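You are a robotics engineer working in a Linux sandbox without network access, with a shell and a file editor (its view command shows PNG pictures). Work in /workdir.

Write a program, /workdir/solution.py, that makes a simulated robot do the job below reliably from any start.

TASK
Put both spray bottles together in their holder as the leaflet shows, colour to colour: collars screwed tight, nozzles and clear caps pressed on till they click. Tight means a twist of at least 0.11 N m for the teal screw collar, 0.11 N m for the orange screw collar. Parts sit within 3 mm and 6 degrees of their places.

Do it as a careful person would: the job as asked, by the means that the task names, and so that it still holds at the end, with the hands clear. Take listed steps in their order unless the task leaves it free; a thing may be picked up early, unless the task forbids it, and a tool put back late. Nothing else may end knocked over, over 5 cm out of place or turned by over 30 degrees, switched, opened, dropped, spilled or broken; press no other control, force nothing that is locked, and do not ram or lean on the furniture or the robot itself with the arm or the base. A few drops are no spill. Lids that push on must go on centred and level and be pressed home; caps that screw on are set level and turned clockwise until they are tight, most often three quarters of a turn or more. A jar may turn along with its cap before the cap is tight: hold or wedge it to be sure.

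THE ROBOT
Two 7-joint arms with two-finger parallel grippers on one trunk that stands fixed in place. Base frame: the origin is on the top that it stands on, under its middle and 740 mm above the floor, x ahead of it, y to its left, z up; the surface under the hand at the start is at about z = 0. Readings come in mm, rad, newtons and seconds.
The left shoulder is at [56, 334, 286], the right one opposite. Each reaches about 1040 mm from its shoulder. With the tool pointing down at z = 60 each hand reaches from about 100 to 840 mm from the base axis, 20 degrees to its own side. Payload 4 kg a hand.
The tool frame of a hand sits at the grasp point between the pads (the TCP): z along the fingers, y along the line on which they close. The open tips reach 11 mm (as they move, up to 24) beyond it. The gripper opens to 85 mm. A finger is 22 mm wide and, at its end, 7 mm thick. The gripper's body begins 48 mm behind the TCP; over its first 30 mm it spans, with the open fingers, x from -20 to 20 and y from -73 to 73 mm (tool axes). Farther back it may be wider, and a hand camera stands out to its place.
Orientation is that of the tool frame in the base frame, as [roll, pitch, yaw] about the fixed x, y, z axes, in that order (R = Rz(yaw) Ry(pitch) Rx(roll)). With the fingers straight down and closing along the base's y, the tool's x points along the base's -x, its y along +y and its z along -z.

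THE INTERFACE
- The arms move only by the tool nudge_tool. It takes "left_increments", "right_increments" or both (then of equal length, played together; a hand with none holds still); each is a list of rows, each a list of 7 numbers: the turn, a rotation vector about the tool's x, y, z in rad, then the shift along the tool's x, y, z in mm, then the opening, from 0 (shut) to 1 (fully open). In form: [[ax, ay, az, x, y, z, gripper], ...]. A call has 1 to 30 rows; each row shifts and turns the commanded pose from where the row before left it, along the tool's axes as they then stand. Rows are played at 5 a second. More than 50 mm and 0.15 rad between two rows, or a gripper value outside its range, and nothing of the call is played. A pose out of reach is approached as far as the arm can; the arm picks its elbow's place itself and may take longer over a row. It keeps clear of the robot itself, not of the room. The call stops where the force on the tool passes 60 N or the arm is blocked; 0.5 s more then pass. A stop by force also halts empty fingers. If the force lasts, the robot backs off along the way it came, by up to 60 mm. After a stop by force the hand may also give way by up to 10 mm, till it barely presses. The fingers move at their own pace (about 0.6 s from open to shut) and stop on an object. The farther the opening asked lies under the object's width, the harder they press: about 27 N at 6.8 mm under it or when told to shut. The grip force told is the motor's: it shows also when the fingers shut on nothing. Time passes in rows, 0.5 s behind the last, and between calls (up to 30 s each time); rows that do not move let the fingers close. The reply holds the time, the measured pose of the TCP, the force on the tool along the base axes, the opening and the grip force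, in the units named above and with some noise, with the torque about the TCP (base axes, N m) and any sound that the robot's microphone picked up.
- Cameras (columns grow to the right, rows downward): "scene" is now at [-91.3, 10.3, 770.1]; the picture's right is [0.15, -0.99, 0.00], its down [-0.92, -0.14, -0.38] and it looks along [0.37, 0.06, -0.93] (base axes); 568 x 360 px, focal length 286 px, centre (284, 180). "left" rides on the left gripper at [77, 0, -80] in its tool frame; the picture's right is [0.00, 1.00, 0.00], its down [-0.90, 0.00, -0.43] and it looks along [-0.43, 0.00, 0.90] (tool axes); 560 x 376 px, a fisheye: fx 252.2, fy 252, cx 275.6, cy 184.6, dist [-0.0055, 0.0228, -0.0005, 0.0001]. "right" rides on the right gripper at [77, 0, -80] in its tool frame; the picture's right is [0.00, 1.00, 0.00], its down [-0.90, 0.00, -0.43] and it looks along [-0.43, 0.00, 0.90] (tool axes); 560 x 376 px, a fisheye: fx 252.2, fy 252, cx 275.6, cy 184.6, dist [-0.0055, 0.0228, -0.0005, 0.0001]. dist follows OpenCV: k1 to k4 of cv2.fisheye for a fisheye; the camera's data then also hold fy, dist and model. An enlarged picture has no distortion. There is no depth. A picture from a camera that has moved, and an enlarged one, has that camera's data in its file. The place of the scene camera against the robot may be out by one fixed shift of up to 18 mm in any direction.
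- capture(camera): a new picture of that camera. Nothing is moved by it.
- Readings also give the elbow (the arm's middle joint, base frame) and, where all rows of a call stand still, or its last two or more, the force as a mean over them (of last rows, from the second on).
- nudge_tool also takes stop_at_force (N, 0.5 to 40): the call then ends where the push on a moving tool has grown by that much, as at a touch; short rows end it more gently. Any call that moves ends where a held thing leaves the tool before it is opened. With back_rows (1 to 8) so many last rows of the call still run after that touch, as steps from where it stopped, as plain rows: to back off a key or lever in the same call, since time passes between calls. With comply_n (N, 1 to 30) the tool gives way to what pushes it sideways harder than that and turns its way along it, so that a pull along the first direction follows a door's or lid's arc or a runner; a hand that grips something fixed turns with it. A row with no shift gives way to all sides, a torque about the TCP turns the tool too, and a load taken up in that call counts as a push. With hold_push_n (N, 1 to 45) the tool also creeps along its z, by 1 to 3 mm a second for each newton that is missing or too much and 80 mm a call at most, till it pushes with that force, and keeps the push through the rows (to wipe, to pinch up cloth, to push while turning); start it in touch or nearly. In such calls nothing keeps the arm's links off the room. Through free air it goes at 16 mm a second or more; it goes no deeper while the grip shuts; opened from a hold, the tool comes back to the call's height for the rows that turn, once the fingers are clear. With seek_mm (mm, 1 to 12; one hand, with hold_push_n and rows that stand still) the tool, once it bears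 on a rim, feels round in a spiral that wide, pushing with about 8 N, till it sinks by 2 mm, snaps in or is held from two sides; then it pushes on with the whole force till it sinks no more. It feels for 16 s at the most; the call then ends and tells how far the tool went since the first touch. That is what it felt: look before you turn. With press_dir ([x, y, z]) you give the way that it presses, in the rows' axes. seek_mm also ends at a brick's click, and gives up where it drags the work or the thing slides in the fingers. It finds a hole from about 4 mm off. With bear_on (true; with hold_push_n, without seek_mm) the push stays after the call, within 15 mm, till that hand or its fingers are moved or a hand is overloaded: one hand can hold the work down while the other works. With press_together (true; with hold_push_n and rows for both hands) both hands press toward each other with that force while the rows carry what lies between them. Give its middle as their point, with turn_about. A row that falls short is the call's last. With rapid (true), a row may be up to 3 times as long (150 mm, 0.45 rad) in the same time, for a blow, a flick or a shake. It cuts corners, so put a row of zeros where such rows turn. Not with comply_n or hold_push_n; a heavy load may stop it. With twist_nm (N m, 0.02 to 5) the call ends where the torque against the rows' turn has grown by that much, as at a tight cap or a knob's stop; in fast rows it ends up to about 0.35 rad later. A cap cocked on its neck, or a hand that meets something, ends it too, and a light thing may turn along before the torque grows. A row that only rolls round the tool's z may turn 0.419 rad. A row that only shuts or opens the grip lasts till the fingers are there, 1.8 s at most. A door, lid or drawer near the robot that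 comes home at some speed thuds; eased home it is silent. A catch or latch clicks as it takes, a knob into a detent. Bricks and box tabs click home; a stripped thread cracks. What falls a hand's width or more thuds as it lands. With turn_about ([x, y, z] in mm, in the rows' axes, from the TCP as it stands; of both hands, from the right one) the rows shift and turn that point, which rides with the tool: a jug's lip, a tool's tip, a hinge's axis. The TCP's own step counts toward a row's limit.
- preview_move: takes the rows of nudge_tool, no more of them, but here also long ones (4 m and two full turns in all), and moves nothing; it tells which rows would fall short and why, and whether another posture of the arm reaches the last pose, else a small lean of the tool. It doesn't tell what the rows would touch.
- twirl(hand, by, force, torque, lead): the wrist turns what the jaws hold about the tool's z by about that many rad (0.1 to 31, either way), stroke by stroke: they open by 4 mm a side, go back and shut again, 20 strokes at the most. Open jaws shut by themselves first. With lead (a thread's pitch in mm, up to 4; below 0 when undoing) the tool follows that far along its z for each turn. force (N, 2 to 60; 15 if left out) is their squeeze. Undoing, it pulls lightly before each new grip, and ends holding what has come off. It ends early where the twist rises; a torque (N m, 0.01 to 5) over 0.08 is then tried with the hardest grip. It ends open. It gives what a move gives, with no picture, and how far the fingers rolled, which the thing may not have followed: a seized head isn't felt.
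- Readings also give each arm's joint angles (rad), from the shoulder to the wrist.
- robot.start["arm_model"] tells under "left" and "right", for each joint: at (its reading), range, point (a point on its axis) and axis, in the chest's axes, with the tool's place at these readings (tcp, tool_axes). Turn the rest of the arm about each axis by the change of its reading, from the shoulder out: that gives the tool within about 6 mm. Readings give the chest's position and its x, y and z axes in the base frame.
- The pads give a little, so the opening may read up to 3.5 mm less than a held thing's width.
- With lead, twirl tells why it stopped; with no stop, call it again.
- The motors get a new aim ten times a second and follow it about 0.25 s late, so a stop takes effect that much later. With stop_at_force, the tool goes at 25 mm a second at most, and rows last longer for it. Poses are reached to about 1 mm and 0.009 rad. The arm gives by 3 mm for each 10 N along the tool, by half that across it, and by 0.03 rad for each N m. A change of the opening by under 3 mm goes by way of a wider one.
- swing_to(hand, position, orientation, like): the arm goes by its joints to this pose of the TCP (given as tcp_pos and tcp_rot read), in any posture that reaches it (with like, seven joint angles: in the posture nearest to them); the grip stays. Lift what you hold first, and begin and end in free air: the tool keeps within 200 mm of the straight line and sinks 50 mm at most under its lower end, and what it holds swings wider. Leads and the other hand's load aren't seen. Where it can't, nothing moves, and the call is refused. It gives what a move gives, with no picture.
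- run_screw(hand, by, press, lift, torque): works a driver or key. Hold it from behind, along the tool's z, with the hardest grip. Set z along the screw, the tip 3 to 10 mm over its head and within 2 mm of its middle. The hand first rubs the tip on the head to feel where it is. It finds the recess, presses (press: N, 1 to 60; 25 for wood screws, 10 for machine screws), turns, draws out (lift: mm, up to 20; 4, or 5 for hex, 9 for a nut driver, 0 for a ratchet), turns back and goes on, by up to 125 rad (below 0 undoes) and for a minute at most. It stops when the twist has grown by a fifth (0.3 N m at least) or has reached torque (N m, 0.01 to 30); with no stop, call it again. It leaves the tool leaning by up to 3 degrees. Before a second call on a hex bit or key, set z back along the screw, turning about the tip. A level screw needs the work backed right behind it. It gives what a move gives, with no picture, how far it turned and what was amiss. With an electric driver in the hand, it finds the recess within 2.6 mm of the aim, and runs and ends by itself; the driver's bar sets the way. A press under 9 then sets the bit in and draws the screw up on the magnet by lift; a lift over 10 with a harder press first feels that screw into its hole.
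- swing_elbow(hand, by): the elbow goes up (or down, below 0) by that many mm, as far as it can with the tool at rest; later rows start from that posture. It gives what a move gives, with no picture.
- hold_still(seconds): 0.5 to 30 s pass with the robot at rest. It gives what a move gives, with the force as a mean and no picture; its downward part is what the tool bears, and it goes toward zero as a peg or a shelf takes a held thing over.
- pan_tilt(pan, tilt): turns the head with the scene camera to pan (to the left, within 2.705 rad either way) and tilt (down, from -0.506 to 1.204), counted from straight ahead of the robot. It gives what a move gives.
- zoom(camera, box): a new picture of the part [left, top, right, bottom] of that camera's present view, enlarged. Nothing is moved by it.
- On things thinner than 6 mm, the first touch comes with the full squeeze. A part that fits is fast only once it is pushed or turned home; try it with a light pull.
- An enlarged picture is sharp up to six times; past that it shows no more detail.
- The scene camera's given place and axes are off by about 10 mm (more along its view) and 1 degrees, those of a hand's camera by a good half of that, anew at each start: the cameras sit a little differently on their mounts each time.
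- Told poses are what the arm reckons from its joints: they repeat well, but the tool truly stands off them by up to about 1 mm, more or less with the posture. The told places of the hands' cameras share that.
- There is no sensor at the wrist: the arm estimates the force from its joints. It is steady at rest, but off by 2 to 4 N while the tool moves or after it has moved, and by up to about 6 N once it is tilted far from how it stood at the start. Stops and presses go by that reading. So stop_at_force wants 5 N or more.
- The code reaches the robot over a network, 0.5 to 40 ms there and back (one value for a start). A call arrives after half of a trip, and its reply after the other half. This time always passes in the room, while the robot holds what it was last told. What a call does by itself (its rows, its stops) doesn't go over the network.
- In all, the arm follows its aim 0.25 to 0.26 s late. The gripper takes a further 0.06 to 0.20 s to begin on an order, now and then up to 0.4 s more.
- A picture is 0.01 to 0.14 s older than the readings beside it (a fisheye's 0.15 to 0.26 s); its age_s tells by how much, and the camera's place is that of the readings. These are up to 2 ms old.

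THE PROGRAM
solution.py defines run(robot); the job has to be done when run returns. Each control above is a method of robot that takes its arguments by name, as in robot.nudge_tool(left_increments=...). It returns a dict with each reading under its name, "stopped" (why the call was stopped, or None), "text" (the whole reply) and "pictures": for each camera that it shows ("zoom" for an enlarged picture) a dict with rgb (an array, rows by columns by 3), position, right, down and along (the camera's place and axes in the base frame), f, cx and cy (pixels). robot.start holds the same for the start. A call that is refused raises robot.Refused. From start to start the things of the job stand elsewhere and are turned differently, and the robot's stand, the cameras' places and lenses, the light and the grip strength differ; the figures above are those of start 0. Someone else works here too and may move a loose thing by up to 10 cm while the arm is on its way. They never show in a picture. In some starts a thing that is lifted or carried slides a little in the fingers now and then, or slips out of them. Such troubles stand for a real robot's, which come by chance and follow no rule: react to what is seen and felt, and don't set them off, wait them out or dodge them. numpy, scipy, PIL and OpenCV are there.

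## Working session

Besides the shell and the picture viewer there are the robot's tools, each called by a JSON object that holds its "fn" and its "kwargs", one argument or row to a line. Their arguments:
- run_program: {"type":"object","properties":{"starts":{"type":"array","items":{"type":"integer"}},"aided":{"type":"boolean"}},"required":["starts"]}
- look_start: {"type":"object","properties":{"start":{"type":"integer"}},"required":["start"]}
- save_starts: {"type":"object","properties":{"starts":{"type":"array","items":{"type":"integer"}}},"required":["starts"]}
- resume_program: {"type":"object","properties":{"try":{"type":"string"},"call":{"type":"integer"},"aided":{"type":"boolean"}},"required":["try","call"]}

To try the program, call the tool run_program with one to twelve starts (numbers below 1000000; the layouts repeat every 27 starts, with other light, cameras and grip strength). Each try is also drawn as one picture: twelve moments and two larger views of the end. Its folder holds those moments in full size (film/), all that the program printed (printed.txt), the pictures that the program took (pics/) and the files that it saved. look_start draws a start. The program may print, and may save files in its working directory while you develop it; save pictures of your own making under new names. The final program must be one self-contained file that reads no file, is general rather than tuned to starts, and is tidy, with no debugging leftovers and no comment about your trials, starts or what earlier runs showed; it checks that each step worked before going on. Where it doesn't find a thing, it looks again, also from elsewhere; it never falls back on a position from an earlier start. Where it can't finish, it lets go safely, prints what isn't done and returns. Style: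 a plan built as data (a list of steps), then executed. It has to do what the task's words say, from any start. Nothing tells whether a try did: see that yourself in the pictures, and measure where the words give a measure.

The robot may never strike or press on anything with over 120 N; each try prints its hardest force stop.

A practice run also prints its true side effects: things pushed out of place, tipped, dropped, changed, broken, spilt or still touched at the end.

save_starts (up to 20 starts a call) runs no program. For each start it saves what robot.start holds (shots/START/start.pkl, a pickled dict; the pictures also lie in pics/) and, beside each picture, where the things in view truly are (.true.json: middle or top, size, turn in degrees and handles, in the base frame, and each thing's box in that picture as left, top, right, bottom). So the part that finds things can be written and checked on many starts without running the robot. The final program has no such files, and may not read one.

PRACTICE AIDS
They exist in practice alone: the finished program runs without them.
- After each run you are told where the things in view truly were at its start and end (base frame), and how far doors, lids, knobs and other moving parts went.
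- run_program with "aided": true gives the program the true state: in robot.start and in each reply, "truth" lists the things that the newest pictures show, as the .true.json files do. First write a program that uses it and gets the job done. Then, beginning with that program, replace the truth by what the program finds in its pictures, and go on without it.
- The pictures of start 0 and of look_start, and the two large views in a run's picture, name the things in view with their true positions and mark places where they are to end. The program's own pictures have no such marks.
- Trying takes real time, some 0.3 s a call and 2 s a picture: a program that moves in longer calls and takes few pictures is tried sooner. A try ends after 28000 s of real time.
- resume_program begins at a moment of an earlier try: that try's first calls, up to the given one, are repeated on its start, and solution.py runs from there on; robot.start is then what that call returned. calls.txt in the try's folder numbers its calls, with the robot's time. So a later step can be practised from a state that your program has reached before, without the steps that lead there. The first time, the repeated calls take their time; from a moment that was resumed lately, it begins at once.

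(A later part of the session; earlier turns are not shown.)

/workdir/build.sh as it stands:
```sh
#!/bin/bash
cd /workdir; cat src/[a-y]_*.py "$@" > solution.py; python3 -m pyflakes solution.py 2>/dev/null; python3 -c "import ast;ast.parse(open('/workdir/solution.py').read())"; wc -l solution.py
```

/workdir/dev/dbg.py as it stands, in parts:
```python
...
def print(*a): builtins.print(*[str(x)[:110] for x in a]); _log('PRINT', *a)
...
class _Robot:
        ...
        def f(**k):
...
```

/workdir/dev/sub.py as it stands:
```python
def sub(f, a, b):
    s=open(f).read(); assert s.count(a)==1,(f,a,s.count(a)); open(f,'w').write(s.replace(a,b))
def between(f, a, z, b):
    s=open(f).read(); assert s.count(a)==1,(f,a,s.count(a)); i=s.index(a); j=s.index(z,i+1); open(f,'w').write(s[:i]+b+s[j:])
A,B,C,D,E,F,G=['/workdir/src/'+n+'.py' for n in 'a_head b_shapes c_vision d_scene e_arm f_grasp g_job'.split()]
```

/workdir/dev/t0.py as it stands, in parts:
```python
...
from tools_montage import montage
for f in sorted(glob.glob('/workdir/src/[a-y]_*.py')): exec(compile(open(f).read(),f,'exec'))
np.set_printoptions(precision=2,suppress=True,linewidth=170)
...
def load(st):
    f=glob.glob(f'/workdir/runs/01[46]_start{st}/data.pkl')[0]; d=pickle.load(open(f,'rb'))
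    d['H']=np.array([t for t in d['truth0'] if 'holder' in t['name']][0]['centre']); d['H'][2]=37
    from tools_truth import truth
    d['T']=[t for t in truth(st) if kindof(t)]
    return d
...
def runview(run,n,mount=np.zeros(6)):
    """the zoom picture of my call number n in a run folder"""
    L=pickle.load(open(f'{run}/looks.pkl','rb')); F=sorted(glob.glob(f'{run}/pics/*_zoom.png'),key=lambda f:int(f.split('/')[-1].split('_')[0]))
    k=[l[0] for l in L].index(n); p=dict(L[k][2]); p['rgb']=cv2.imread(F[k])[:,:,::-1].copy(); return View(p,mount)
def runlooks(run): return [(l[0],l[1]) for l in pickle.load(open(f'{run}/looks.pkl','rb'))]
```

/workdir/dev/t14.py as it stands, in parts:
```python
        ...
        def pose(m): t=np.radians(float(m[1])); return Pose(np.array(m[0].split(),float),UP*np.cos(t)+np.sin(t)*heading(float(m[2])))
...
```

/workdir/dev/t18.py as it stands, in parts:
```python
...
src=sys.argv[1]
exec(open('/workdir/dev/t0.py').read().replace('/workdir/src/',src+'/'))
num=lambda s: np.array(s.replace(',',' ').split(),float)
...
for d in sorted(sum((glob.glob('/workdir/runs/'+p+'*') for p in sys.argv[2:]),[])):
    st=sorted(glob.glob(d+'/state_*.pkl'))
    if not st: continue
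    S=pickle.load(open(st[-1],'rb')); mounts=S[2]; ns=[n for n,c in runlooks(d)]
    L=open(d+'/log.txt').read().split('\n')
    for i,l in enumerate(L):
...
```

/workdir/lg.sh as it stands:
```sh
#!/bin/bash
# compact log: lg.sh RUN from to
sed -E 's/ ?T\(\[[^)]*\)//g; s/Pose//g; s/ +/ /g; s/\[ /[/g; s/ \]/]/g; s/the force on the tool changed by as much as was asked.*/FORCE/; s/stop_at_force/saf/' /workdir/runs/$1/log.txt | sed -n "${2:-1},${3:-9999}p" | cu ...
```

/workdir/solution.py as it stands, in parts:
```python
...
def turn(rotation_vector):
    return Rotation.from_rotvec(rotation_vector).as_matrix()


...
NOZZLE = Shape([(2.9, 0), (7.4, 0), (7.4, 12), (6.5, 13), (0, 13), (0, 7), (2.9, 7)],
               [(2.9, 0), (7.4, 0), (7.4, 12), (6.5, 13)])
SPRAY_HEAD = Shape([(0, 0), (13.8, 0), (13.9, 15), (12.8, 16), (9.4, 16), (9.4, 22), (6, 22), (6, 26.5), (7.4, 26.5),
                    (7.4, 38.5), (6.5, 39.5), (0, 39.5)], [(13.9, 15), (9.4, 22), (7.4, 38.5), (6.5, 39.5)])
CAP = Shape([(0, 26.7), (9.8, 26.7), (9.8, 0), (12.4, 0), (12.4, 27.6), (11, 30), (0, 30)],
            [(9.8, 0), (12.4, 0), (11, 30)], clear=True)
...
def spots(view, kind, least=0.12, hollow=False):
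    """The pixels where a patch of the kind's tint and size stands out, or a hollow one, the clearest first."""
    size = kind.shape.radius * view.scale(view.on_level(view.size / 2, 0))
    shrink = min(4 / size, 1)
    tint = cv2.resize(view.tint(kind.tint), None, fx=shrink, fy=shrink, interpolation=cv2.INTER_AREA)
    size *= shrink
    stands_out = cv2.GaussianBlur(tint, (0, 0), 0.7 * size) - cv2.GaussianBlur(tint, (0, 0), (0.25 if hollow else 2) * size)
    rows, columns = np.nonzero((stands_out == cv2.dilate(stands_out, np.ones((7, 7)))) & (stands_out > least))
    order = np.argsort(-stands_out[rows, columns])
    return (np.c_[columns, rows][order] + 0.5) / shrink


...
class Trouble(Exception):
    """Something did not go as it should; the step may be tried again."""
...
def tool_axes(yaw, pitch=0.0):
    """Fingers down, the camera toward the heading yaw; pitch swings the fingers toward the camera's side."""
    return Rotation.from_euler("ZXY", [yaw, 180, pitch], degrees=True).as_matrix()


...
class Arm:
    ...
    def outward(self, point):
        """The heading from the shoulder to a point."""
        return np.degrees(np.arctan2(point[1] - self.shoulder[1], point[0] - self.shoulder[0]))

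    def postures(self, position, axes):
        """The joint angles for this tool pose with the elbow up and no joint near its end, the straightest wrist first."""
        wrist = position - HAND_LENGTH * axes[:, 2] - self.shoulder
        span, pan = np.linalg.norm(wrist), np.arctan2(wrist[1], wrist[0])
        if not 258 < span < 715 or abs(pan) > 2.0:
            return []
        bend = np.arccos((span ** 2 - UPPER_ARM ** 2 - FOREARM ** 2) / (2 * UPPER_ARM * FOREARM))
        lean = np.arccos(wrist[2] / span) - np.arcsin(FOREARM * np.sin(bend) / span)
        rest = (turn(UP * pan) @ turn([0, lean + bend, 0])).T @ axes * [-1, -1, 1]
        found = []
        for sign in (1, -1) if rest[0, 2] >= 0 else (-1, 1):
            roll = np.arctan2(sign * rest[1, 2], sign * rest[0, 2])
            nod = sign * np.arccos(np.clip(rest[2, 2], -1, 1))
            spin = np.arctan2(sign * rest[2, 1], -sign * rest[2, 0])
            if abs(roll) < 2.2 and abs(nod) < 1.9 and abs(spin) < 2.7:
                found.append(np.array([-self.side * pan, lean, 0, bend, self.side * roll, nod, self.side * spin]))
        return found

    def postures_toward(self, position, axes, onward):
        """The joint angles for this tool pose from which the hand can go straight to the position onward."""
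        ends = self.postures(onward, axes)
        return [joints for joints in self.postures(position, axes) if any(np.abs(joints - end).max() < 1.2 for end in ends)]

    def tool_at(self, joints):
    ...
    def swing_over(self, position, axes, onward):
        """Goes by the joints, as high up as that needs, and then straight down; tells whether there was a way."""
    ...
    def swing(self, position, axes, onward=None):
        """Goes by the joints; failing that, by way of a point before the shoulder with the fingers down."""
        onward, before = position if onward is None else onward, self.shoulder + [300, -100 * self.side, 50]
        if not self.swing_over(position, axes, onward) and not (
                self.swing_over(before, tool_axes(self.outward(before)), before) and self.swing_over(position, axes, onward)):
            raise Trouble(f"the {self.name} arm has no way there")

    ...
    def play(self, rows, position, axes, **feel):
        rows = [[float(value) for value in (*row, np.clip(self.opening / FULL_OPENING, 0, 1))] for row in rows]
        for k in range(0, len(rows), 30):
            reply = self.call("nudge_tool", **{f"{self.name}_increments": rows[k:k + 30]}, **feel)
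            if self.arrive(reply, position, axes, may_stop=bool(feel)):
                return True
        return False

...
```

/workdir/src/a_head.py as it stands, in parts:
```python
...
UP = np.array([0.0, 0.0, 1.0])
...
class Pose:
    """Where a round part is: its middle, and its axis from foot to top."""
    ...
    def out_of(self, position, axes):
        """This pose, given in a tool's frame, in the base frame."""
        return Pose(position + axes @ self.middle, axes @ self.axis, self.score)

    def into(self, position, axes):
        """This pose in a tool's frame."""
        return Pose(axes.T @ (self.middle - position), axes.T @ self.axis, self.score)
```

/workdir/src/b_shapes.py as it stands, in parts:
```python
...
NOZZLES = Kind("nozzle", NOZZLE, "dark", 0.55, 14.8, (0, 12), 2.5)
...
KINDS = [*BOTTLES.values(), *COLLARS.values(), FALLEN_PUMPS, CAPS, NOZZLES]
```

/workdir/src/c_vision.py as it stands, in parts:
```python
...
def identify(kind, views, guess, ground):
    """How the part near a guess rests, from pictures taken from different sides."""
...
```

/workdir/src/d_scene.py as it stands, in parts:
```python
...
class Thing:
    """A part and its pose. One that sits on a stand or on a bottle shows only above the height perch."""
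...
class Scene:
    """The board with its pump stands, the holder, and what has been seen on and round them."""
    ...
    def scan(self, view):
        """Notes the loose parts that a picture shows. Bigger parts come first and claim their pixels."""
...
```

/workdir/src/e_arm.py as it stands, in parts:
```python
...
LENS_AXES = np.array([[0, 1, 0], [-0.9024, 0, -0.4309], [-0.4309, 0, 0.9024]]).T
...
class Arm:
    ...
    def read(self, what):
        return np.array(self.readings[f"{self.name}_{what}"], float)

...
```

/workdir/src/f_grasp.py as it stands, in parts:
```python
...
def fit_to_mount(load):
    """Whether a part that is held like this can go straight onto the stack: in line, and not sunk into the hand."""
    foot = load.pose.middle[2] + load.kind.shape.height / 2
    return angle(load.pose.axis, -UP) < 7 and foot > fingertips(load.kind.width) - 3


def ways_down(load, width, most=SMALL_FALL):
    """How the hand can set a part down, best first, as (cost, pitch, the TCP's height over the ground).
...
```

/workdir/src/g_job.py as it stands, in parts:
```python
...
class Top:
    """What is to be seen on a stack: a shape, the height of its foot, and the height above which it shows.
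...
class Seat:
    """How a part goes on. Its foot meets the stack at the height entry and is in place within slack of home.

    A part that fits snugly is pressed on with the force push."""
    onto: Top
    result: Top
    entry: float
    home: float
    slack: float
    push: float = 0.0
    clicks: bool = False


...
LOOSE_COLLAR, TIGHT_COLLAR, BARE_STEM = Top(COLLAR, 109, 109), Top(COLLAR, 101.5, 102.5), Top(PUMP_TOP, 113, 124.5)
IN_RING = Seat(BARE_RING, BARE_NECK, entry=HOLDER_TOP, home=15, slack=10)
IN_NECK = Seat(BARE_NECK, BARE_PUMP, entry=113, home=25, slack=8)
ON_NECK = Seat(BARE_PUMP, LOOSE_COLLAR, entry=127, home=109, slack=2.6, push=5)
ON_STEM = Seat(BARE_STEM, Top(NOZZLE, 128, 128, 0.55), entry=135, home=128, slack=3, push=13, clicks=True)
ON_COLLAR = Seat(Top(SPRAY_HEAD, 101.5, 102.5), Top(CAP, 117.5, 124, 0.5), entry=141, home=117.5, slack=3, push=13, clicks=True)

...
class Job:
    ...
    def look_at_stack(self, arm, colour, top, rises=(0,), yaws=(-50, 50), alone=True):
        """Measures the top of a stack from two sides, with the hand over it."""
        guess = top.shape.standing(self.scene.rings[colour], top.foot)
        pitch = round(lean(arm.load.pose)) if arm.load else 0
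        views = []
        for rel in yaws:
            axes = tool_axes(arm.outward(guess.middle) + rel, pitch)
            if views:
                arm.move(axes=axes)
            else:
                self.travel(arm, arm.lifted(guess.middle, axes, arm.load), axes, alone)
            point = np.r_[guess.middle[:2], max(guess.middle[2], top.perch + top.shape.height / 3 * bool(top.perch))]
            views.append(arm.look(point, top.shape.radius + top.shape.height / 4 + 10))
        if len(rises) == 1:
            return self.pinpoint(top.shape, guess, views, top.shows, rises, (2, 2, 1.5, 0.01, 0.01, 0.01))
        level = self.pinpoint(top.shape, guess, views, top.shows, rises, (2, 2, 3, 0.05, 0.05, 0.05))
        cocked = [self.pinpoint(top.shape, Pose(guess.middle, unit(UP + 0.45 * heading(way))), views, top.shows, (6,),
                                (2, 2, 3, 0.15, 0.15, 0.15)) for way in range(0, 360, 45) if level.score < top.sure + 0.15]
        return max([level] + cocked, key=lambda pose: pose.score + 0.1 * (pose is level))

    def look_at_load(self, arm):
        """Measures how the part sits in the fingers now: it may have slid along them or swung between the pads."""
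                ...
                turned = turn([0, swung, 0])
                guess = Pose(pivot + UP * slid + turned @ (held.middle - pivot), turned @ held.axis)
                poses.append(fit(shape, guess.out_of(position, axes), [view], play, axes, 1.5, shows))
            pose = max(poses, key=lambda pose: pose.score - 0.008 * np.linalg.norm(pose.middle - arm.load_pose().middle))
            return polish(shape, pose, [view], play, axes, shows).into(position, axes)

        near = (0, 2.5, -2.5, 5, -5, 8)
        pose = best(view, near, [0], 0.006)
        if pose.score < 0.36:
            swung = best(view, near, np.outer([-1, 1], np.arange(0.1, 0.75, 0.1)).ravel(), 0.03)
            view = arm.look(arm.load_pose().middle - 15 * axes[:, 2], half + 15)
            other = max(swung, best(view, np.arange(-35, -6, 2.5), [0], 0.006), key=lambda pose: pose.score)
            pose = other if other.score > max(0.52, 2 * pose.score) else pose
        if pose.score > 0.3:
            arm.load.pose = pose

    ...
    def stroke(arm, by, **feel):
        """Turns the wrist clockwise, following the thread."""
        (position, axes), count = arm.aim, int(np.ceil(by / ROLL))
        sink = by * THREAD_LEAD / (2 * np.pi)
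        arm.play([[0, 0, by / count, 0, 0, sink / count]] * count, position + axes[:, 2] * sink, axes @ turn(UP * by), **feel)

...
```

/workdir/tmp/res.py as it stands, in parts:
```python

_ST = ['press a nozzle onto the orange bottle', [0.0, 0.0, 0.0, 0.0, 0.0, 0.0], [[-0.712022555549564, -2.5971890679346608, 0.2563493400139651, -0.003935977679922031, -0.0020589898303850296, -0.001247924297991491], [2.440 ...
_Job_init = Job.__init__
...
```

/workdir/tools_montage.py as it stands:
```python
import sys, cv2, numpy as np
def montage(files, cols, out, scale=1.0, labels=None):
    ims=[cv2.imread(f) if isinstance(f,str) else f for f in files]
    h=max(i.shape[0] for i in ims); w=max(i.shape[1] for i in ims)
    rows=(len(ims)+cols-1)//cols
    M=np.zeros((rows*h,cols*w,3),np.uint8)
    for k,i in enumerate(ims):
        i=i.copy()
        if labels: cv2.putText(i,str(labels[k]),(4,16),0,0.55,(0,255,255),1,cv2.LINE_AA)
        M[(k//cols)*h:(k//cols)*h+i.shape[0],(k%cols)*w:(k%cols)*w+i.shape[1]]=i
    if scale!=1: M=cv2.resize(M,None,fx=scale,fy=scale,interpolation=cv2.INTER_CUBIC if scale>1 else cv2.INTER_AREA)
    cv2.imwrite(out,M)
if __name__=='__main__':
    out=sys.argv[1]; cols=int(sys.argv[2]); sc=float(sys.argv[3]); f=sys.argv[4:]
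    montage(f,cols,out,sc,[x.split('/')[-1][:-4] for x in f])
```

```bash
cd /workdir && cat > dev/t19.py <<'E'
# head scans and close looks of saved runs: t19.py SRCDIR RUNPREFIX...
import sys,glob,pickle,re,collections
src=sys.argv[1]
exec(open('/workdir/dev/t0.py').read().replace('/workdir/src/',src+'/'))
num=lambda s: np.array(s.replace(',',' ').split(),float)
BY={k.name:k for k in KINDS}
for d in sorted(sum((glob.glob('/workdir/runs/'+p+'*') for p in sys.argv[2:]),[])):
    st=sorted(glob.glob(d+'/state_*.pkl'),key=lambda f:int(f.split('_')[-1][:-4]))
    if not st: continue
    S=pickle.load(open(st[0],'rb')); looks=runlooks(d); ns=[n for n,c in looks]; cams=dict(looks)
    scene=Scene(S[3])
    for n in ns[:6]: scene.scan(runview(d,n,S[1]))
    print(d[-11:],' '.join('%s%.2f'%({'teal bottle':'tb','orange bottle':'ob','teal collar':'tc','orange collar':'oc','cap':'cap','nozzle':'n'}[t.kind.name],t.merit) for t in sorted(scene.loose,key=lambda t:(t.kind.name,-t.merit)) if t.kind.name!='pump'))
    out=[]
    for l in open(d+'/log.txt'):
        m=re.search(r'#(\d+) inspect (.*?) Pose.*-> .*? Pose\(\[([^\]]*)\] t([\d.]+) h(\S+) s([\d.]+)',l)
        if not m or m.group(2) not in ('teal collar','orange collar','teal bottle','orange bottle'): continue
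        n=int(m.group(1)); k=ns.index(n); views=[runview(d,q,S[2][cams[q]=='right']) for q in ns[k-1:k+1]]
        p0=num(m.group(3))
        if p0[2]>100: continue
        t,h=np.radians([float(m.group(4)),float(m.group(5))])
        p=identify(BY[m.group(2)],views,Pose(p0+[1,-1,0],np.array([np.sin(t)*np.cos(h),np.sin(t)*np.sin(h),np.cos(t)])),scene.ground)
        out.append('%s d%.1f t%.0f/%.0f s%.2f/%s'%(m.group(2)[0]+m.group(2).split()[1][0],np.linalg.norm(p.middle-p0),p.tilt,np.degrees(t),p.score,m.group(6)))
    print('     ',' | '.join(out),flush=True)
E
(python3 dev/t19.py src 045 > tmp/new.txt 2>&1 & python3 dev/t19.py tmp/old 045 > tmp/oldscan.txt 2>&1; wait); cat tmp/new.txt; echo OLD; grep start tmp/oldscan.txt
```

```text
045_start77 cap0.31 cap0.27 n0.69 n0.60 n0.27 n0.26 ob0.45 oc0.48 tb0.44 tc0.60
      tb d0.2 t0/0 s0.77/0.76 | ob d0.2 t0/0 s0.81/0.78 | tc d0.1 t31/30 s0.80/0.71 | tc d0.1 t0/0 s0.74/0.70 | oc d0.2 t20/20 s0.79/0.74
045_start81 cap0.46 cap0.37 n0.66 n0.64 n0.26 ob0.44 oc0.57 tb0.48 tc0.57
      tb d0.5 t90/90 s0.63/0.57 | tb d0.4 t90/90 s0.65/0.56 | tb d0.2 t0/0 s0.75/0.76 | ob d0.2 t0/0 s0.80/0.76 | tc d0.1 t0/0 s0.72/0.73 | oc d0.1 t0/0 s0.78/0.74
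045_start84 cap0.41 cap0.38 n0.69 n0.64 n0.30 n0.25 ob0.47 oc0.61 tb0.48 tc0.43
      tb d0.2 t0/0 s0.76/0.75 | ob d0.2 t0/0 s0.75/0.78 | tc d0.1 t0/0 s0.84/0.78 | tc d0.1 t0/0 s0.74/0.68 | oc d0.1 t0/0 s0.74/0.75
045_start85 cap0.45 cap0.38 n0.68 n0.67 n0.34 n0.30 n0.29 ob0.49 oc0.60 tb0.46 tc0.47
      tb d0.2 t0/0 s0.72/0.73 | ob d0.2 t0/0 s0.72/0.76 | tc d0.1 t0/0 s0.83/0.78 | oc d0.1 t0/0 s0.84/0.77
045_start88 cap0.40 cap0.39 n0.56 n0.25 ob0.46 oc0.54 tb0.42 tc0.53
      tb d0.2 t0/0 s0.78/0.76 | ob d0.1 t0/0 s0.76/0.75 | tc d0.1 t0/0 s0.74/0.72 | tc d0.1 t0/0 s0.74/0.71 | oc d0.1 t0/0 s0.80/0.77
045_start89 cap0.39 cap0.34 n0.67 n0.43 n0.25 n0.22 ob0.47 oc0.61 oc0.24 tb0.33 tc0.56
      tb d0.2 t0/0 s0.79/0.76 | tb d0.3 t0/0 s0.70/0.71 | ob d0.3 t0/0 s0.72/0.70 | ob d0.6 t0/0 s0.62/0.63 | tc d0.1 t0/0 s0.73/0.75 | oc d0.1 t0/0 s0.80/0.76
045_start90 cap0.41 cap0.38 n0.67 n0.51 n0.25 ob0.55 oc0.63 tb0.48 tc0.55
      tb d0.2 t0/0 s0.76/0.74 | ob d0.2 t0/0 s0.79/0.73 | tc d0.1 t0/0 s0.71/0.70 | oc d0.1 t0/0 s0.74/0.69
045_start91 cap0.55 cap0.41 n0.60 n0.43 n0.32 n0.25 n0.25 n0.20 ob0.48 oc0.61 tb0.43 tc0.53
      tb d0.2 t0/0 s0.80/0.77 | ob d0.2 t0/0 s0.80/0.76 | tc d0.1 t0/0 s0.74/0.73 | oc d0.1 t0/0 s0.82/0.74
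045_start92 cap0.45 cap0.28 n0.69 n0.58 n0.29 n0.26 n0.21 ob0.45 oc0.60 tb0.51 tc0.54
      tb d0.3 t90/90 s0.66/0.59 | tb d0.2 t90/90 s0.70/0.62 | tb d0.2 t0/0 s0.73/0.72 | ob d0.2 t0/0 s0.75/0.76 | tc d0.1 t0/0 s0.82/0.76 | oc d0.1 t0/0 s0.82/0.74
045_start94 cap0.49 cap0.38 n0.73 n0.73 n0.25 ob0.48 oc0.60 tb0.46 tc0.47
      tb d0.3 t90/90 s0.68/0.65 | tb d0.2 t90/90 s0.64/0.57 | tb d0.2 t0/0 s0.77/0.74 | ob d0.1 t0/0 s0.79/0.77 | tc d0.1 t0/0 s0.78/0.71 | oc d0.1 t0/0 s0.77/0.74
045_start98 cap0.55 cap0.36 n0.67 n0.37 n0.27 n0.27 n0.21 ob0.50 oc0.56 tb0.45 tc0.46
      tb d0.2 t0/0 s0.78/0.73 | ob d0.1 t0/0 s0.81/0.79 | ob d0.2 t0/0 s0.81/0.82 | tc d0.1 t0/0 s0.85/0.82 | oc d0.1 t0/0 s0.85/0.79
OLD
045_start77 cap0.31 cap0.28 n0.69 n0.60 n0.31 n0.25 ob0.42 oc0.55 tb0.40 tc0.62
045_start81 cap0.46 cap0.38 n0.65 n0.63 n0.31 ob0.39 oc0.59 tb0.44 tc0.59
045_start84 cap0.41 cap0.38 n0.69 n0.64 n0.30 n0.28 ob0.43 oc0.67 tb0.45 tc0.48
045_start85 cap0.44 cap0.39 n0.68 n0.66 n0.33 n0.30 n0.28 ob0.44 oc0.64 tb0.42 tc0.52
045_start88 cap0.41 cap0.39 n0.57 n0.23 ob0.42 oc0.56 tb0.37 tc0.55
045_start89 cap0.38 cap0.35 n0.66 n0.43 n0.26 n0.23 n0.20 ob0.46 oc0.65 oc0.26 tb0.46 tc0.57 tc0.22
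045_start90 cap0.41 cap0.38 n0.67 n0.51 n0.26 ob0.51 oc0.67 tb0.45 tc0.57
045_start91 cap0.56 cap0.40 n0.60 n0.43 n0.31 n0.25 n0.23 n0.23 n0.21 ob0.43 oc0.63 tb0.41 tc0.62
045_start92 cap0.45 cap0.28 n0.68 n0.58 n0.29 n0.26 n0.22 ob0.42 oc0.64 tb0.45 tc0.56
045_start94 cap0.48 cap0.37 n0.72 n0.72 n0.26 ob0.43 oc0.63 tb0.43 tc0.51
045_start98 cap0.54 cap0.34 n0.67 n0.36 n0.28 n0.27 n0.27 n0.21 ob0.45 oc0.59 tb0.41 tc0.48
```

```bash
cd /workdir && cat dev/mkres.py && python3 dev/mkres.py 045_start94 563
```

```text
# mkres.py RUN CALL [dev files]: builds a solution that goes on from the step that began at that call
import sys,pickle,subprocess,numpy as np
run,n=sys.argv[1:3]; st=pickle.load(open(f'/workdir/runs/{run}/state_{n}.pkl','rb'))
def L(x):
    if isinstance(x,np.ndarray): return x.tolist()
    if isinstance(x,(list,tuple)): return [L(y) for y in x]
    if isinstance(x,np.generic): return x.item()
    return x
open('/workdir/tmp/res.py','w').write('''
_ST = %r
_Job_init = Job.__init__
def _init(job, robot):
    _Job_init(job, robot); _S['n'] = %s
    K = {k.name: k for k in KINDS + [PUMPS]}
    job.head_mount = np.array(_ST[1])
    for a, m in zip(job.arms, _ST[2]): a.mount = np.array(m)
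    job.scene = Scene(np.array(_ST[3]))
    job.scene.loose, job.scene.built = ([Thing(K[t[0]], Pose(np.array(t[1]), np.array(t[2])), *t[3:]) for t in l] for l in _ST[4:6])
Job.__init__ = _init
Job.get_ready = lambda job: None
PLAN = PLAN[[s.text for s in PLAN].index(_ST[0]):]
''' % (L(st),n))
subprocess.run(['/workdir/build.sh','dev/dbg.py','tmp/res.py']+sys.argv[3:])
1725 solution.py
```

{"fn": "resume_program", "kwargs": {
  "try": "045_start94",
  "call": 563,
  "aided": true
}}

```text
start 94: the program ran to its end; ended at 1689 s after 498 calls; force stops 0; side effects: none; picture: runs/046_start94/film.png
truly, at the start (base frame, mm): teal spray bottle middle [161.0, -321.0, 17.0], turned -90.0 degrees; pump with dip tube middle [365.0, -305.0, 68.0], turned -90.0 degrees; orange spray bottle middle [460.0, 123.0, 58.0], turned 2.0 degrees; pump with dip tube middle [365.0, 195.0, 68.0], turned -90.0 degrees; teal screw collar middle [221.0, 99.0, 20.0], turned -71.0 degrees; black spray nozzle middle [311.0, -398.0, 16.0], turned -11.0 degrees; clear dust cap middle [350.0, -372.0, 24.0], turned 99.0 degrees; orange screw collar middle [360.0, -144.0, 20.0], turned 125.0 degrees; black spray nozzle middle [428.0, -81.0, 16.0], turned -67.0 degrees; clear dust cap middle [366.0, 235.0, 24.0], turned -19.0 degrees; spray bottle leaflet middle [653.0, -34.0, 133.0], turned -94.0 degrees; spray project board middle [365.0, -55.0, 51.0], turned -90.0 degrees; bottle holder middle [290.0, -55.0, 23.0], turned -90.0 degrees
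truly, at the end (base frame, mm): teal spray bottle middle [413.0, -38.0, 26.0], turned 98.0 degrees; pump with dip tube middle [290.0, -101.0, 80.0], turned 4.0 degrees; orange spray bottle middle [290.0, -101.0, 64.0], turned 26.0 degrees; pump with dip tube middle [339.0, -28.0, 29.0], turned 29.0 degrees; teal screw collar middle [289.0, -11.0, 26.0], turned -29.0 degrees; black spray nozzle middle [289.0, -10.0, 44.0], turned 74.0 degrees; clear dust cap middle [290.0, -101.0, 133.0], turned 135.0 degrees; orange screw collar middle [290.0, -101.0, 112.0], turned -8.0 degrees; black spray nozzle middle [290.0, -101.0, 135.0], turned -29.0 degrees; clear dust cap middle [366.0, 235.0, 24.0], turned -19.0 degrees; teal tea towel middle [307.0, 457.0, 9.0], its own corners [[204.0, 579.0, 1.0], [216.0, 335.0, 1.0], [396.0, 332.0, 2.0], [406.0, 577.0, 1.0]], 53% lying open
press a nozzle onto the orange bottle: the nozzle is no longer where it was
press a cap onto the teal bottle: the teal stack is not as it should be
press a cap onto the teal bottle: the teal stack is not as it should be
press a cap onto the teal bottle: the teal stack is not as it should be
press a cap onto the teal bottle: the teal stack is not as it should be
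press a cap onto the teal bottle: the teal stack is not as it should be
press a cap onto the teal bottle: the teal stack is not as it should be
press a cap onto the teal bottle: the teal stack is not as it should be
press a cap onto the teal bottle: the teal stack is not as it should be
Not done: press a cap onto the teal bottle
```

```bash
cd /workdir && ./lg.sh 046_start94 1 45 230; grep -m3 "look_at_stack" runs/046_start94/log.txt | cut -c1-500; ls runs/046_start94; head -5 runs/046_start94/calls.txt | cut -c1-200
```

```text
 0.0 #563 === STEP find the holder and the parts real 1130
 0.0 #563 === STEP press a nozzle onto the orange bottle real 1130
 857.4 #564 NEWPOS teal spray bottle [413. -38. 26.] 90 98.0
 857.4 #564 NEWPOS pump with dip tube [339. -29. 29.] 109 29.0
 857.4 #564 NEWPOS teal screw collar [289. -11. 26.] 0 -29.0
 857.4 #564 NEWPOS black spray nozzle [289. -10. 44.] 0 74.0
 857.4 #564 NEWPOS clear dust cap [350. -372. 24.] 0 99.0
 857.4 #564 NEWPOS black spray nozzle [428. -81. 16.] 0 -67.0
 857.4 #564 NEWPOS clear dust cap [366. 235. 24.] 0 -19.0
 857.4 #564 NEWPOS bottle holder [290. -55. 23.] 0 -90.0
 857.4 #564 NEWPOS spray project board [365. -55. 51.] 0 -90.0
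 857.4 #564 NEWPOS teal tea towel [307. 457. 9.] None None
 868.5 #571 inspect nozzle ([426.73 -80.74 15.1] t0.7 h75 s0.00) m0.60 -> nozzle ([427.5 -81.44 15.5] t0.0 h-107 s0.79) m1.00
 868.5 #571 choose_grasp Grasp(right [427.5 -81.44 35.5] x[-0. 1. 0.] z[0. 0. -1.] o32 c11)
 872.4 #573 NEWPOS black spray nozzle [412. -124. 16.] 0 -71.0
 873.4 #574 NEWPOS black spray nozzle [407. -138. 16.] 0 -76.0
 873.4 #575 lastlook ([427.78 -81.45 15.5] t0.0 h-108 s0.03) shift [0.27 -0.01 -0.]
 873.4 #575 PRINT press a nozzle onto the orange bottle: the nozzle is no longer where it was
 881.0 #582 look_at_stack right orange Top134.5 ([289.89 -94.65 134.11] t0.2 h160 s0.34)
 890.3 #588 look_at_stack right orange Top134.5 ([294.44 -106.06 133.09] t1.0 h83 s0.40)
 909.0 #599 inspect nozzle ([427.5 -81.44 15.5] t0.0 h-107 s0.79) m1.00 -> nozzle ([406.64 -138.65 15.5] t0.0 h170 s0.80) m1.00
 909.0 #599 choose_grasp Grasp(left [406.64 -138.65 35.5] x[0.5 -0.87 0.] z[0. -0. -1.] o32 c17)
 919.3 #604 lastlook ([406.79 -138.94 15.5] t0.0 h156 s0.85) shift [0.15 -0.28 -0.]
 922.6 #607 left [406.3 -138.6 35.1] F [-1.1, 0.0, 0.7] w 32.1 g 0.1 {'saf': 8} 
 923.8 #608 left [406.3 -138.6 35.] F [-0.6, -0.1, 1.1] w 14.4 g 15.0 
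 932.5 #615 look_at_stack left orange Top124.0 ([289.6 -100.96 123.75] t0.0 h-14 s0.74)
 932.5 #616 look_at_load ([0.54 0. 19.5] t180.0 h180 s0.85) -> ([0.11 1.24 18.91] t179.9 h-178 s0.83) world ([289.64 -101.67 187.39] t0.1 h117 s0.83)
 937.5 #619 left [290.8 -101.4 152.1] F [-1.2, 0.7, 12.8] w 14.4 g 15.2 {'hold_push_n': 13} ['heard: snap']
 937.5 #619 press_on True
 939.4 #620 left [290.8 -101.4 152.4] F [-1.4, 0.5, 0.1] w 26.4 g 0.0 
 947.1 #628 look_at_stack left orange Top134.5 ([289.99 -101.68 134.57] t1.1 h78 s0.85)
 947.1 #628 === STEP press a cap onto the teal bottle real 1251
 963.2 #636 inspect cap ([349.35 -371.87 24.03] t0.7 h106 s0.00) m0.34 -> cap ([349.61 -372.17 24.] t0.0 h145 s0.54) m1.00
 963.2 #636 choose_grasp Grasp(right [349.61 -372.17 44.] x[0.87 0.5 0.] z[0. -0. -1.] o42 c7)
 967.1 #640 lastlook ([349.71 -372.12 24.] t0.0 h130 s0.61) shift [0.1 0.05 0.]
 970.8 #643 right [349.3 -371.8 43.8] F [0.3, -0.1, 2.6] w 42.3 g 0.0 {'saf': 8} 
 972.0 #644 right [349.3 -371.8 43.8] F [-0.1, 0.0, 2.3] w 24.3 g 18.2 
 983.1 #651 look_at_stack right teal Top121.2 ([289.61 -13.78 121.59] t0.1 h171 s0.10)
 983.1 #651 PRINT press a cap onto the teal bottle: the teal stack is not as it should be
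 983.1 #652 look_at_load ([0.24 0. 19.8] t179.9 h180 s0.61) -> ([0.56 -0.22 19.09] t179.9 h176 s0.60) world ([288.85 -10.21 195.81] t0.1 h-89 s0.60)
 983.1 #652 choose_grasp Grasp(right [421.05 -163.89 44.] x[0.87 0.5 0.] z[0. -0. -1.] o42 c8)
 983.1 #652 choose_resting_place [[420.64 -164.33 43.11] [0. -0. -1.] cap ([421.05 -163.89 24.] t0.0 h0 s0.00) m2.00]
 988.2 #654 NEWPOS clear dust cap [421. -164. 36.] 0 101.0
 991.2 #656 NEWPOS clear dust cap [422. -164. 24.] 0 101.0
 991.2 #656 right [421.2 -164.1 43.5] F [1.3, -0.7, 1.8] w 24.3 g 17.2 {'saf': 6} 
 881.0 #582 look_at_stack  right orange Top134.5 Pose([289.89 -94.65 134.11] t0.2 h160 s0.34) T([413.0, -38.0, 26.0] t90) T([289.0, -100.0, 64.0] t0) T([290.0, -100.0, 80.0] t0) T([339.0, -29.0, 29.0] t108) T([289.0, -11.0, 26.0] t0) T([289.0, -100.0, 112.0] t0) T([289.0, -10.0, 44.0] t0) T([407.0, -138.0, 16.0] t0) T([350.0, -372.0, 24.0] t0) T([366.0, 235.0, 24.0] t0)
 890.3 #588 look_at_stack  right orange Top134.5 Pose([ 294.44 -106.06  133.09] t1.0 h83 s0.40) T([413.0, -38.0, 26.0] t90) T([289.0, -100.0, 64.0] t0) T([290.0, -100.0, 80.0] t0) T([339.0, -29.0, 29.0] t108) T([289.0, -11.0, 26.0] t0) T([289.0, -100.0, 112.0] t0) T([289.0, -10.0, 44.0] t0) T([407.0, -138.0, 16.0] t0) T([350.0, -372.0, 24.0] t0) T([366.0, 235.0, 24.0] t0)
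 932.5 #615 look_at_stack  left orange Top124.0 Pose([ 289.6  -100.96  123.75] t0.0 h-14 s0.74) T([413.0, -38.0, 26.0] t90) T([289.0, -100.0, 64.0] t0) T([290.0, -100.0, 80.0] t0) T([339.0, -29.0, 29.0] t108) T([289.0, -11.0, 26.0] t0) T([289.0, -100.0, 112.0] t0) T([289.0, -10.0, 44.0] t0) T([289.0, -100.0, 187.0] t0) T([350.0, -372.0, 24.0] t0) T([366.0, 235.0, 24.0] t0)
calls.txt
elbow.txt
film
film.png
log.txt
looks.pkl
pics
printed.txt
solution.py
state_1008.pkl
state_1060.pkl
state_563.pkl
state_628.pkl
1 7.6 s swing_to
2 15.6 s swing_to
3 16.7 s pan_tilt
4 16.7 s capture
5 16.8 s zoom
```

View /workdir/runs/046_start94/film.png

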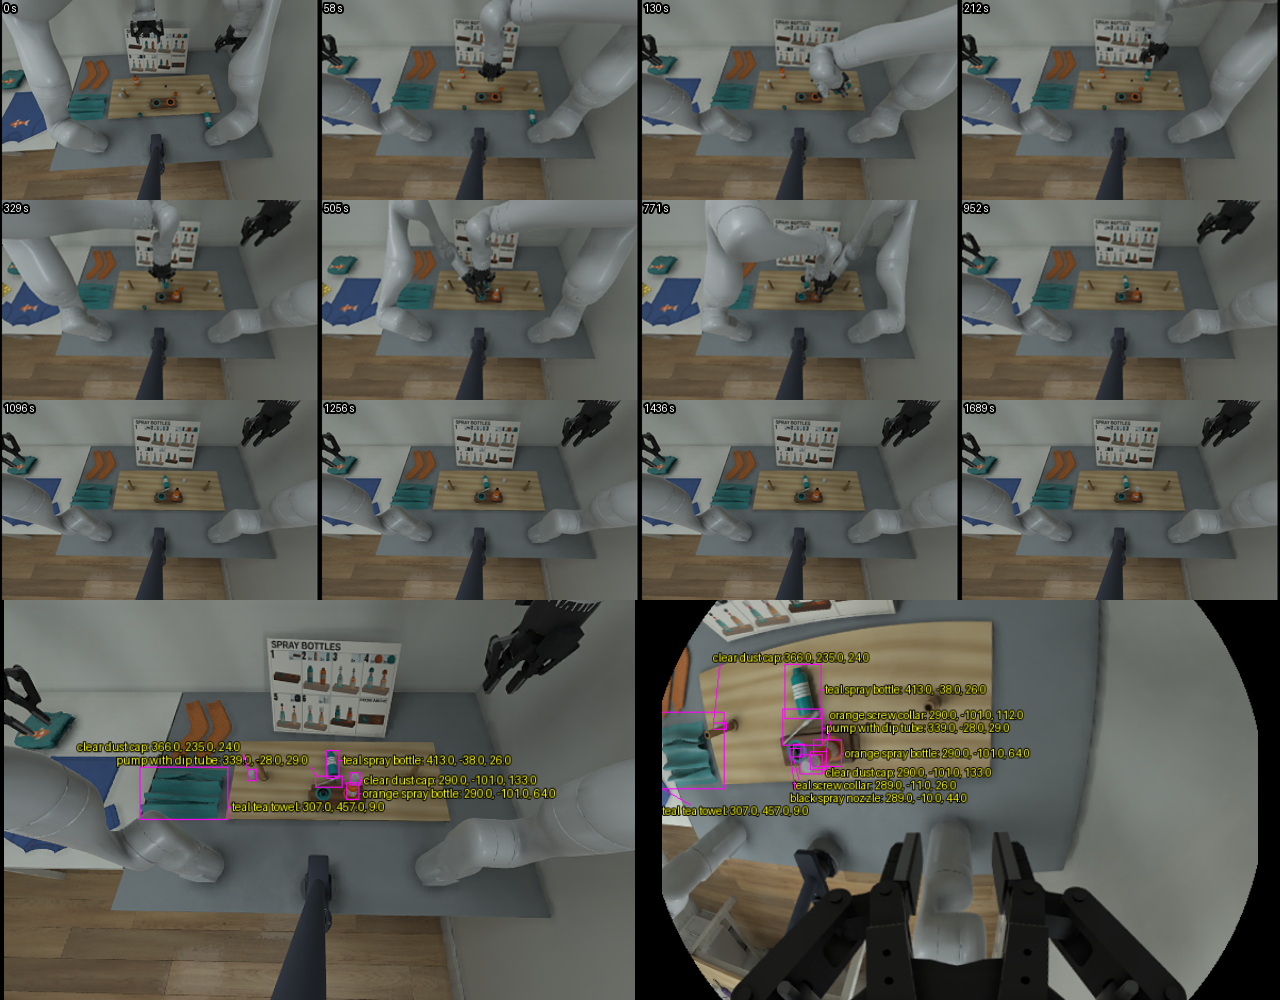

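```bash
cd /workdir && cat > tmp/lf5.py <<'E'
exec(open('dev/t0.py').read())
O=pickle.load(open('tmp/loads.pkl','rb'))
o=[o for o in O if o['run'][-2:]=='94' and o['n']==586][0]
class FA:
    def look(s,p,h): return s.v
    def place(s): return s.pl
    def load_pose(s): return s.load.pose.out_of(*s.pl)
a=FA(); a.v=v=runview(o['run'],o['n'],o['mount']); axes=v.told[1]@LENS_AXES.T; a.pl=o['pos'],axes; a.load=Thing(NOZZLES,Pose(*o['held'])); a.load_width=14.8
_p=polish
def polish(*k,**q):
    r=_p(*k,**q); h=r.into(*a.pl); print(h.middle,'%.1f %.2f'%(h.tilt,h.score)); return r
t=time.time(); Job.look_at_load(None,a); print(time.time()-t)
for z in (-7,5,12,14):
    L=Thing(NOZZLES,Pose(np.array([0,0,z]),-UP)); print(z,fit_to_mount(L),ways_down(L,14.8,45)[:2])
E
python3 tmp/lf5.py; awk 'length>122 {print FILENAME": "FNR": "length}' src/*.py
```

```text
[ 0.53 -0.84 20.87] 180.0 0.28
[-0.74 -0.14 20.24] 151.3 0.24
[-0.65 -0.8  -6.5 ] 179.8 0.50
2.3717854022979736
-7 False [(np.float64(273.00000000000006), 0, np.float64(25.500000000000004)), (np.float64(273.00000000000006), 0, np.float64(25.500000000000004))]
5 False [(np.float64(117.00000000000004), 0, np.float64(25.500000000000004)), (np.float64(117.00000000000004), 0, np.float64(25.500000000000004))]
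12 False [(np.float64(26.000000000000046), 0, np.float64(25.500000000000004)), (np.float64(26.000000000000046), 0, np.float64(25.500000000000004))]
14 False [(np.float64(15.00000000000001), 0, np.float64(25.500000000000004)), (np.float64(15.00000000000001), 0, np.float64(25.500000000000004))]
src/c_vision.py: 181: 124
src/e_arm.py: 69: 123
src/e_arm.py: 89: 124
src/e_arm.py: 172: 126
src/g_job.py: 37: 128
src/g_job.py: 235: 123
src/g_job.py: 480: 126
```

```bash
cd /workdir && cat > tmp/ed.py <<'E'
exec(open('dev/sub.py').read())
sub(G,'        if pose.score < 0.36:\n','        if pose.score < arm.load.kind.sure:\n')
sub(G,'max(0.52, 2 * pose.score)','max(0.52, pose.score + 0.25)')
sub(G,'''ON_COLLAR = Seat(Top(SPRAY_HEAD, 101.5, 102.5), Top(CAP, 117.5, 124, 0.5), entry=141, home=117.5, slack=3, push=13, clicks=True)''',
'''ON_COLLAR = Seat(BARE_HEAD, CAPPED, entry=141, home=117.5, push=13, clicks=True)''')
sub(G,'''ON_STEM = Seat(BARE_STEM, Top(NOZZLE, 128, 128, 0.55), entry=135, home=128, slack=3, push=13, clicks=True)''',
'''ON_STEM = Seat(BARE_STEM, BARE_NOZZLE, entry=135, home=128, push=13, clicks=True)''')
sub(G,'IN_RING = Seat(','BARE_NOZZLE, BARE_HEAD, CAPPED = Top(NOZZLE, 128, 128, 0.55), Top(SPRAY_HEAD, 101.5, 102.5), Top(CAP, 117.5, 124, 0.5)\nIN_RING = Seat(')
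sub(G,'''Its foot meets the stack at the height entry and is in place within slack of home.

    A part that fits snugly is pressed on with the force push."""''','''Its foot meets the stack at the height entry and is in place at the height home.

    A part that fits snugly is pressed on with the force push, till it clicks or else is within slack of home."""''')
sub(G,'    slack: float\n','    slack: float = 0.0\n')
sub(G,'''        arm.play([[0, 0, by / count, 0, 0, sink / count]] * count, position + axes[:, 2] * sink, axes @ turn(UP * by), **feel)''',
'''        rows = [[0, 0, by / count, 0, 0, sink / count]] * count
        arm.play(rows, position + axes[:, 2] * sink, axes @ turn(UP * by), **feel)''')
sub(G,'''                                (2, 2, 3, 0.15, 0.15, 0.15)) for way in range(0, 360, 45) if level.score < top.sure + 0.15]''',
'''                                (2, 2, 3, 0.15, 0.15, 0.15))
                  for way in range(0, 360, 45) if level.score < top.sure + 0.15]''')
sub(E,'''        if not self.swing_over(position, axes, onward) and not (
                self.swing_over(before, tool_axes(self.outward(before)), before) and self.swing_over(position, axes, onward)):
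            raise Trouble(f"the {self.name} arm has no way there")''','''        if self.swing_over(position, axes, onward):
            return
        aside = self.swing_over(before, tool_axes(self.outward(before)), before)
        if not (aside and self.swing_over(position, axes, onward)):
            raise Trouble(f"the {self.name} arm has no way there")''')
sub(E,'"""The joint angles for this tool pose with the elbow up and no joint near its end, the straightest wrist first."""','"""Joint angles for this tool pose, elbow up and no joint near its end; the straightest wrist first."""')
sub(E,'''        return [joints for joints in self.postures(position, axes) if any(np.abs(joints - end).max() < 1.2 for end in ends)]''',
'''        return [joints for joints in self.postures(position, axes)
                if any(np.abs(joints - end).max() < 1.2 for end in ends)]''')
sub(C,'''    stands_out = cv2.GaussianBlur(tint, (0, 0), 0.7 * size) - cv2.GaussianBlur(tint, (0, 0), (0.25 if hollow else 2) * size)''',
'''    against = cv2.GaussianBlur(tint, (0, 0), (0.25 if hollow else 2) * size)
    stands_out = cv2.GaussianBlur(tint, (0, 0), 0.7 * size) - against''')
E
python3 tmp/ed.py && sed -n 15,50p src/g_job.py && ./build.sh dev/dbg.py && python3 -m pyflakes solution.py 2>/dev/null | head; python3 -c "import solution" && rm -f log.txt; ls
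```

```text
@dataclass(frozen=True)
class Seat:
    """How a part goes on. Its foot meets the stack at the height entry and is in place at the height home.

    A part that fits snugly is pressed on with the force push, till it clicks or else is within slack of home."""
    onto: Top
    result: Top
    entry: float
    home: float
    slack: float = 0.0
    push: float = 0.0
    clicks: bool = False


BARE_RING, BARE_NECK, BARE_PUMP = Top(RING, HOLDER_TOP, 0), Top(BOTTLE, 15, 60), Top(PUMP_TOP, 113, 113, 0.52)
LOOSE_COLLAR, TIGHT_COLLAR, BARE_STEM = Top(COLLAR, 109, 109), Top(COLLAR, 101.5, 102.5), Top(PUMP_TOP, 113, 124.5)
BARE_NOZZLE, BARE_HEAD, CAPPED = Top(NOZZLE, 128, 128, 0.55), Top(SPRAY_HEAD, 101.5, 102.5), Top(CAP, 117.5, 124, 0.5)
IN_RING = Seat(BARE_RING, BARE_NECK, entry=HOLDER_TOP, home=15, slack=10)
IN_NECK = Seat(BARE_NECK, BARE_PUMP, entry=113, home=25, slack=8)
ON_NECK = Seat(BARE_PUMP, LOOSE_COLLAR, entry=127, home=109, slack=2.6, push=5)
ON_STEM = Seat(BARE_STEM, BARE_NOZZLE, entry=135, home=128, push=13, clicks=True)
ON_COLLAR = Seat(BARE_HEAD, CAPPED, entry=141, home=117.5, push=13, clicks=True)

SQUEEZE = 9.0
SPIRAL = np.array([np.sqrt(k) * heading(137.5 * k) * [0.7, 0.42, 0] for k in range(20)])  # in the tool's axes
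THREAD_LEAD = 2.8
TIGHT_TWIST = 0.16


class Job:
    def __init__(self, robot):
        self.robot = robot
        readings = dict(robot.start)
        self.arms = [Arm(robot, name, readings) for name in ("left", "right")]
1719 solution.py
build.sh
dev
last.sh
lg.sh
pics
runs
shots
solution.py
src
start0
tmp
tools_montage.py
tools_truth.py
```

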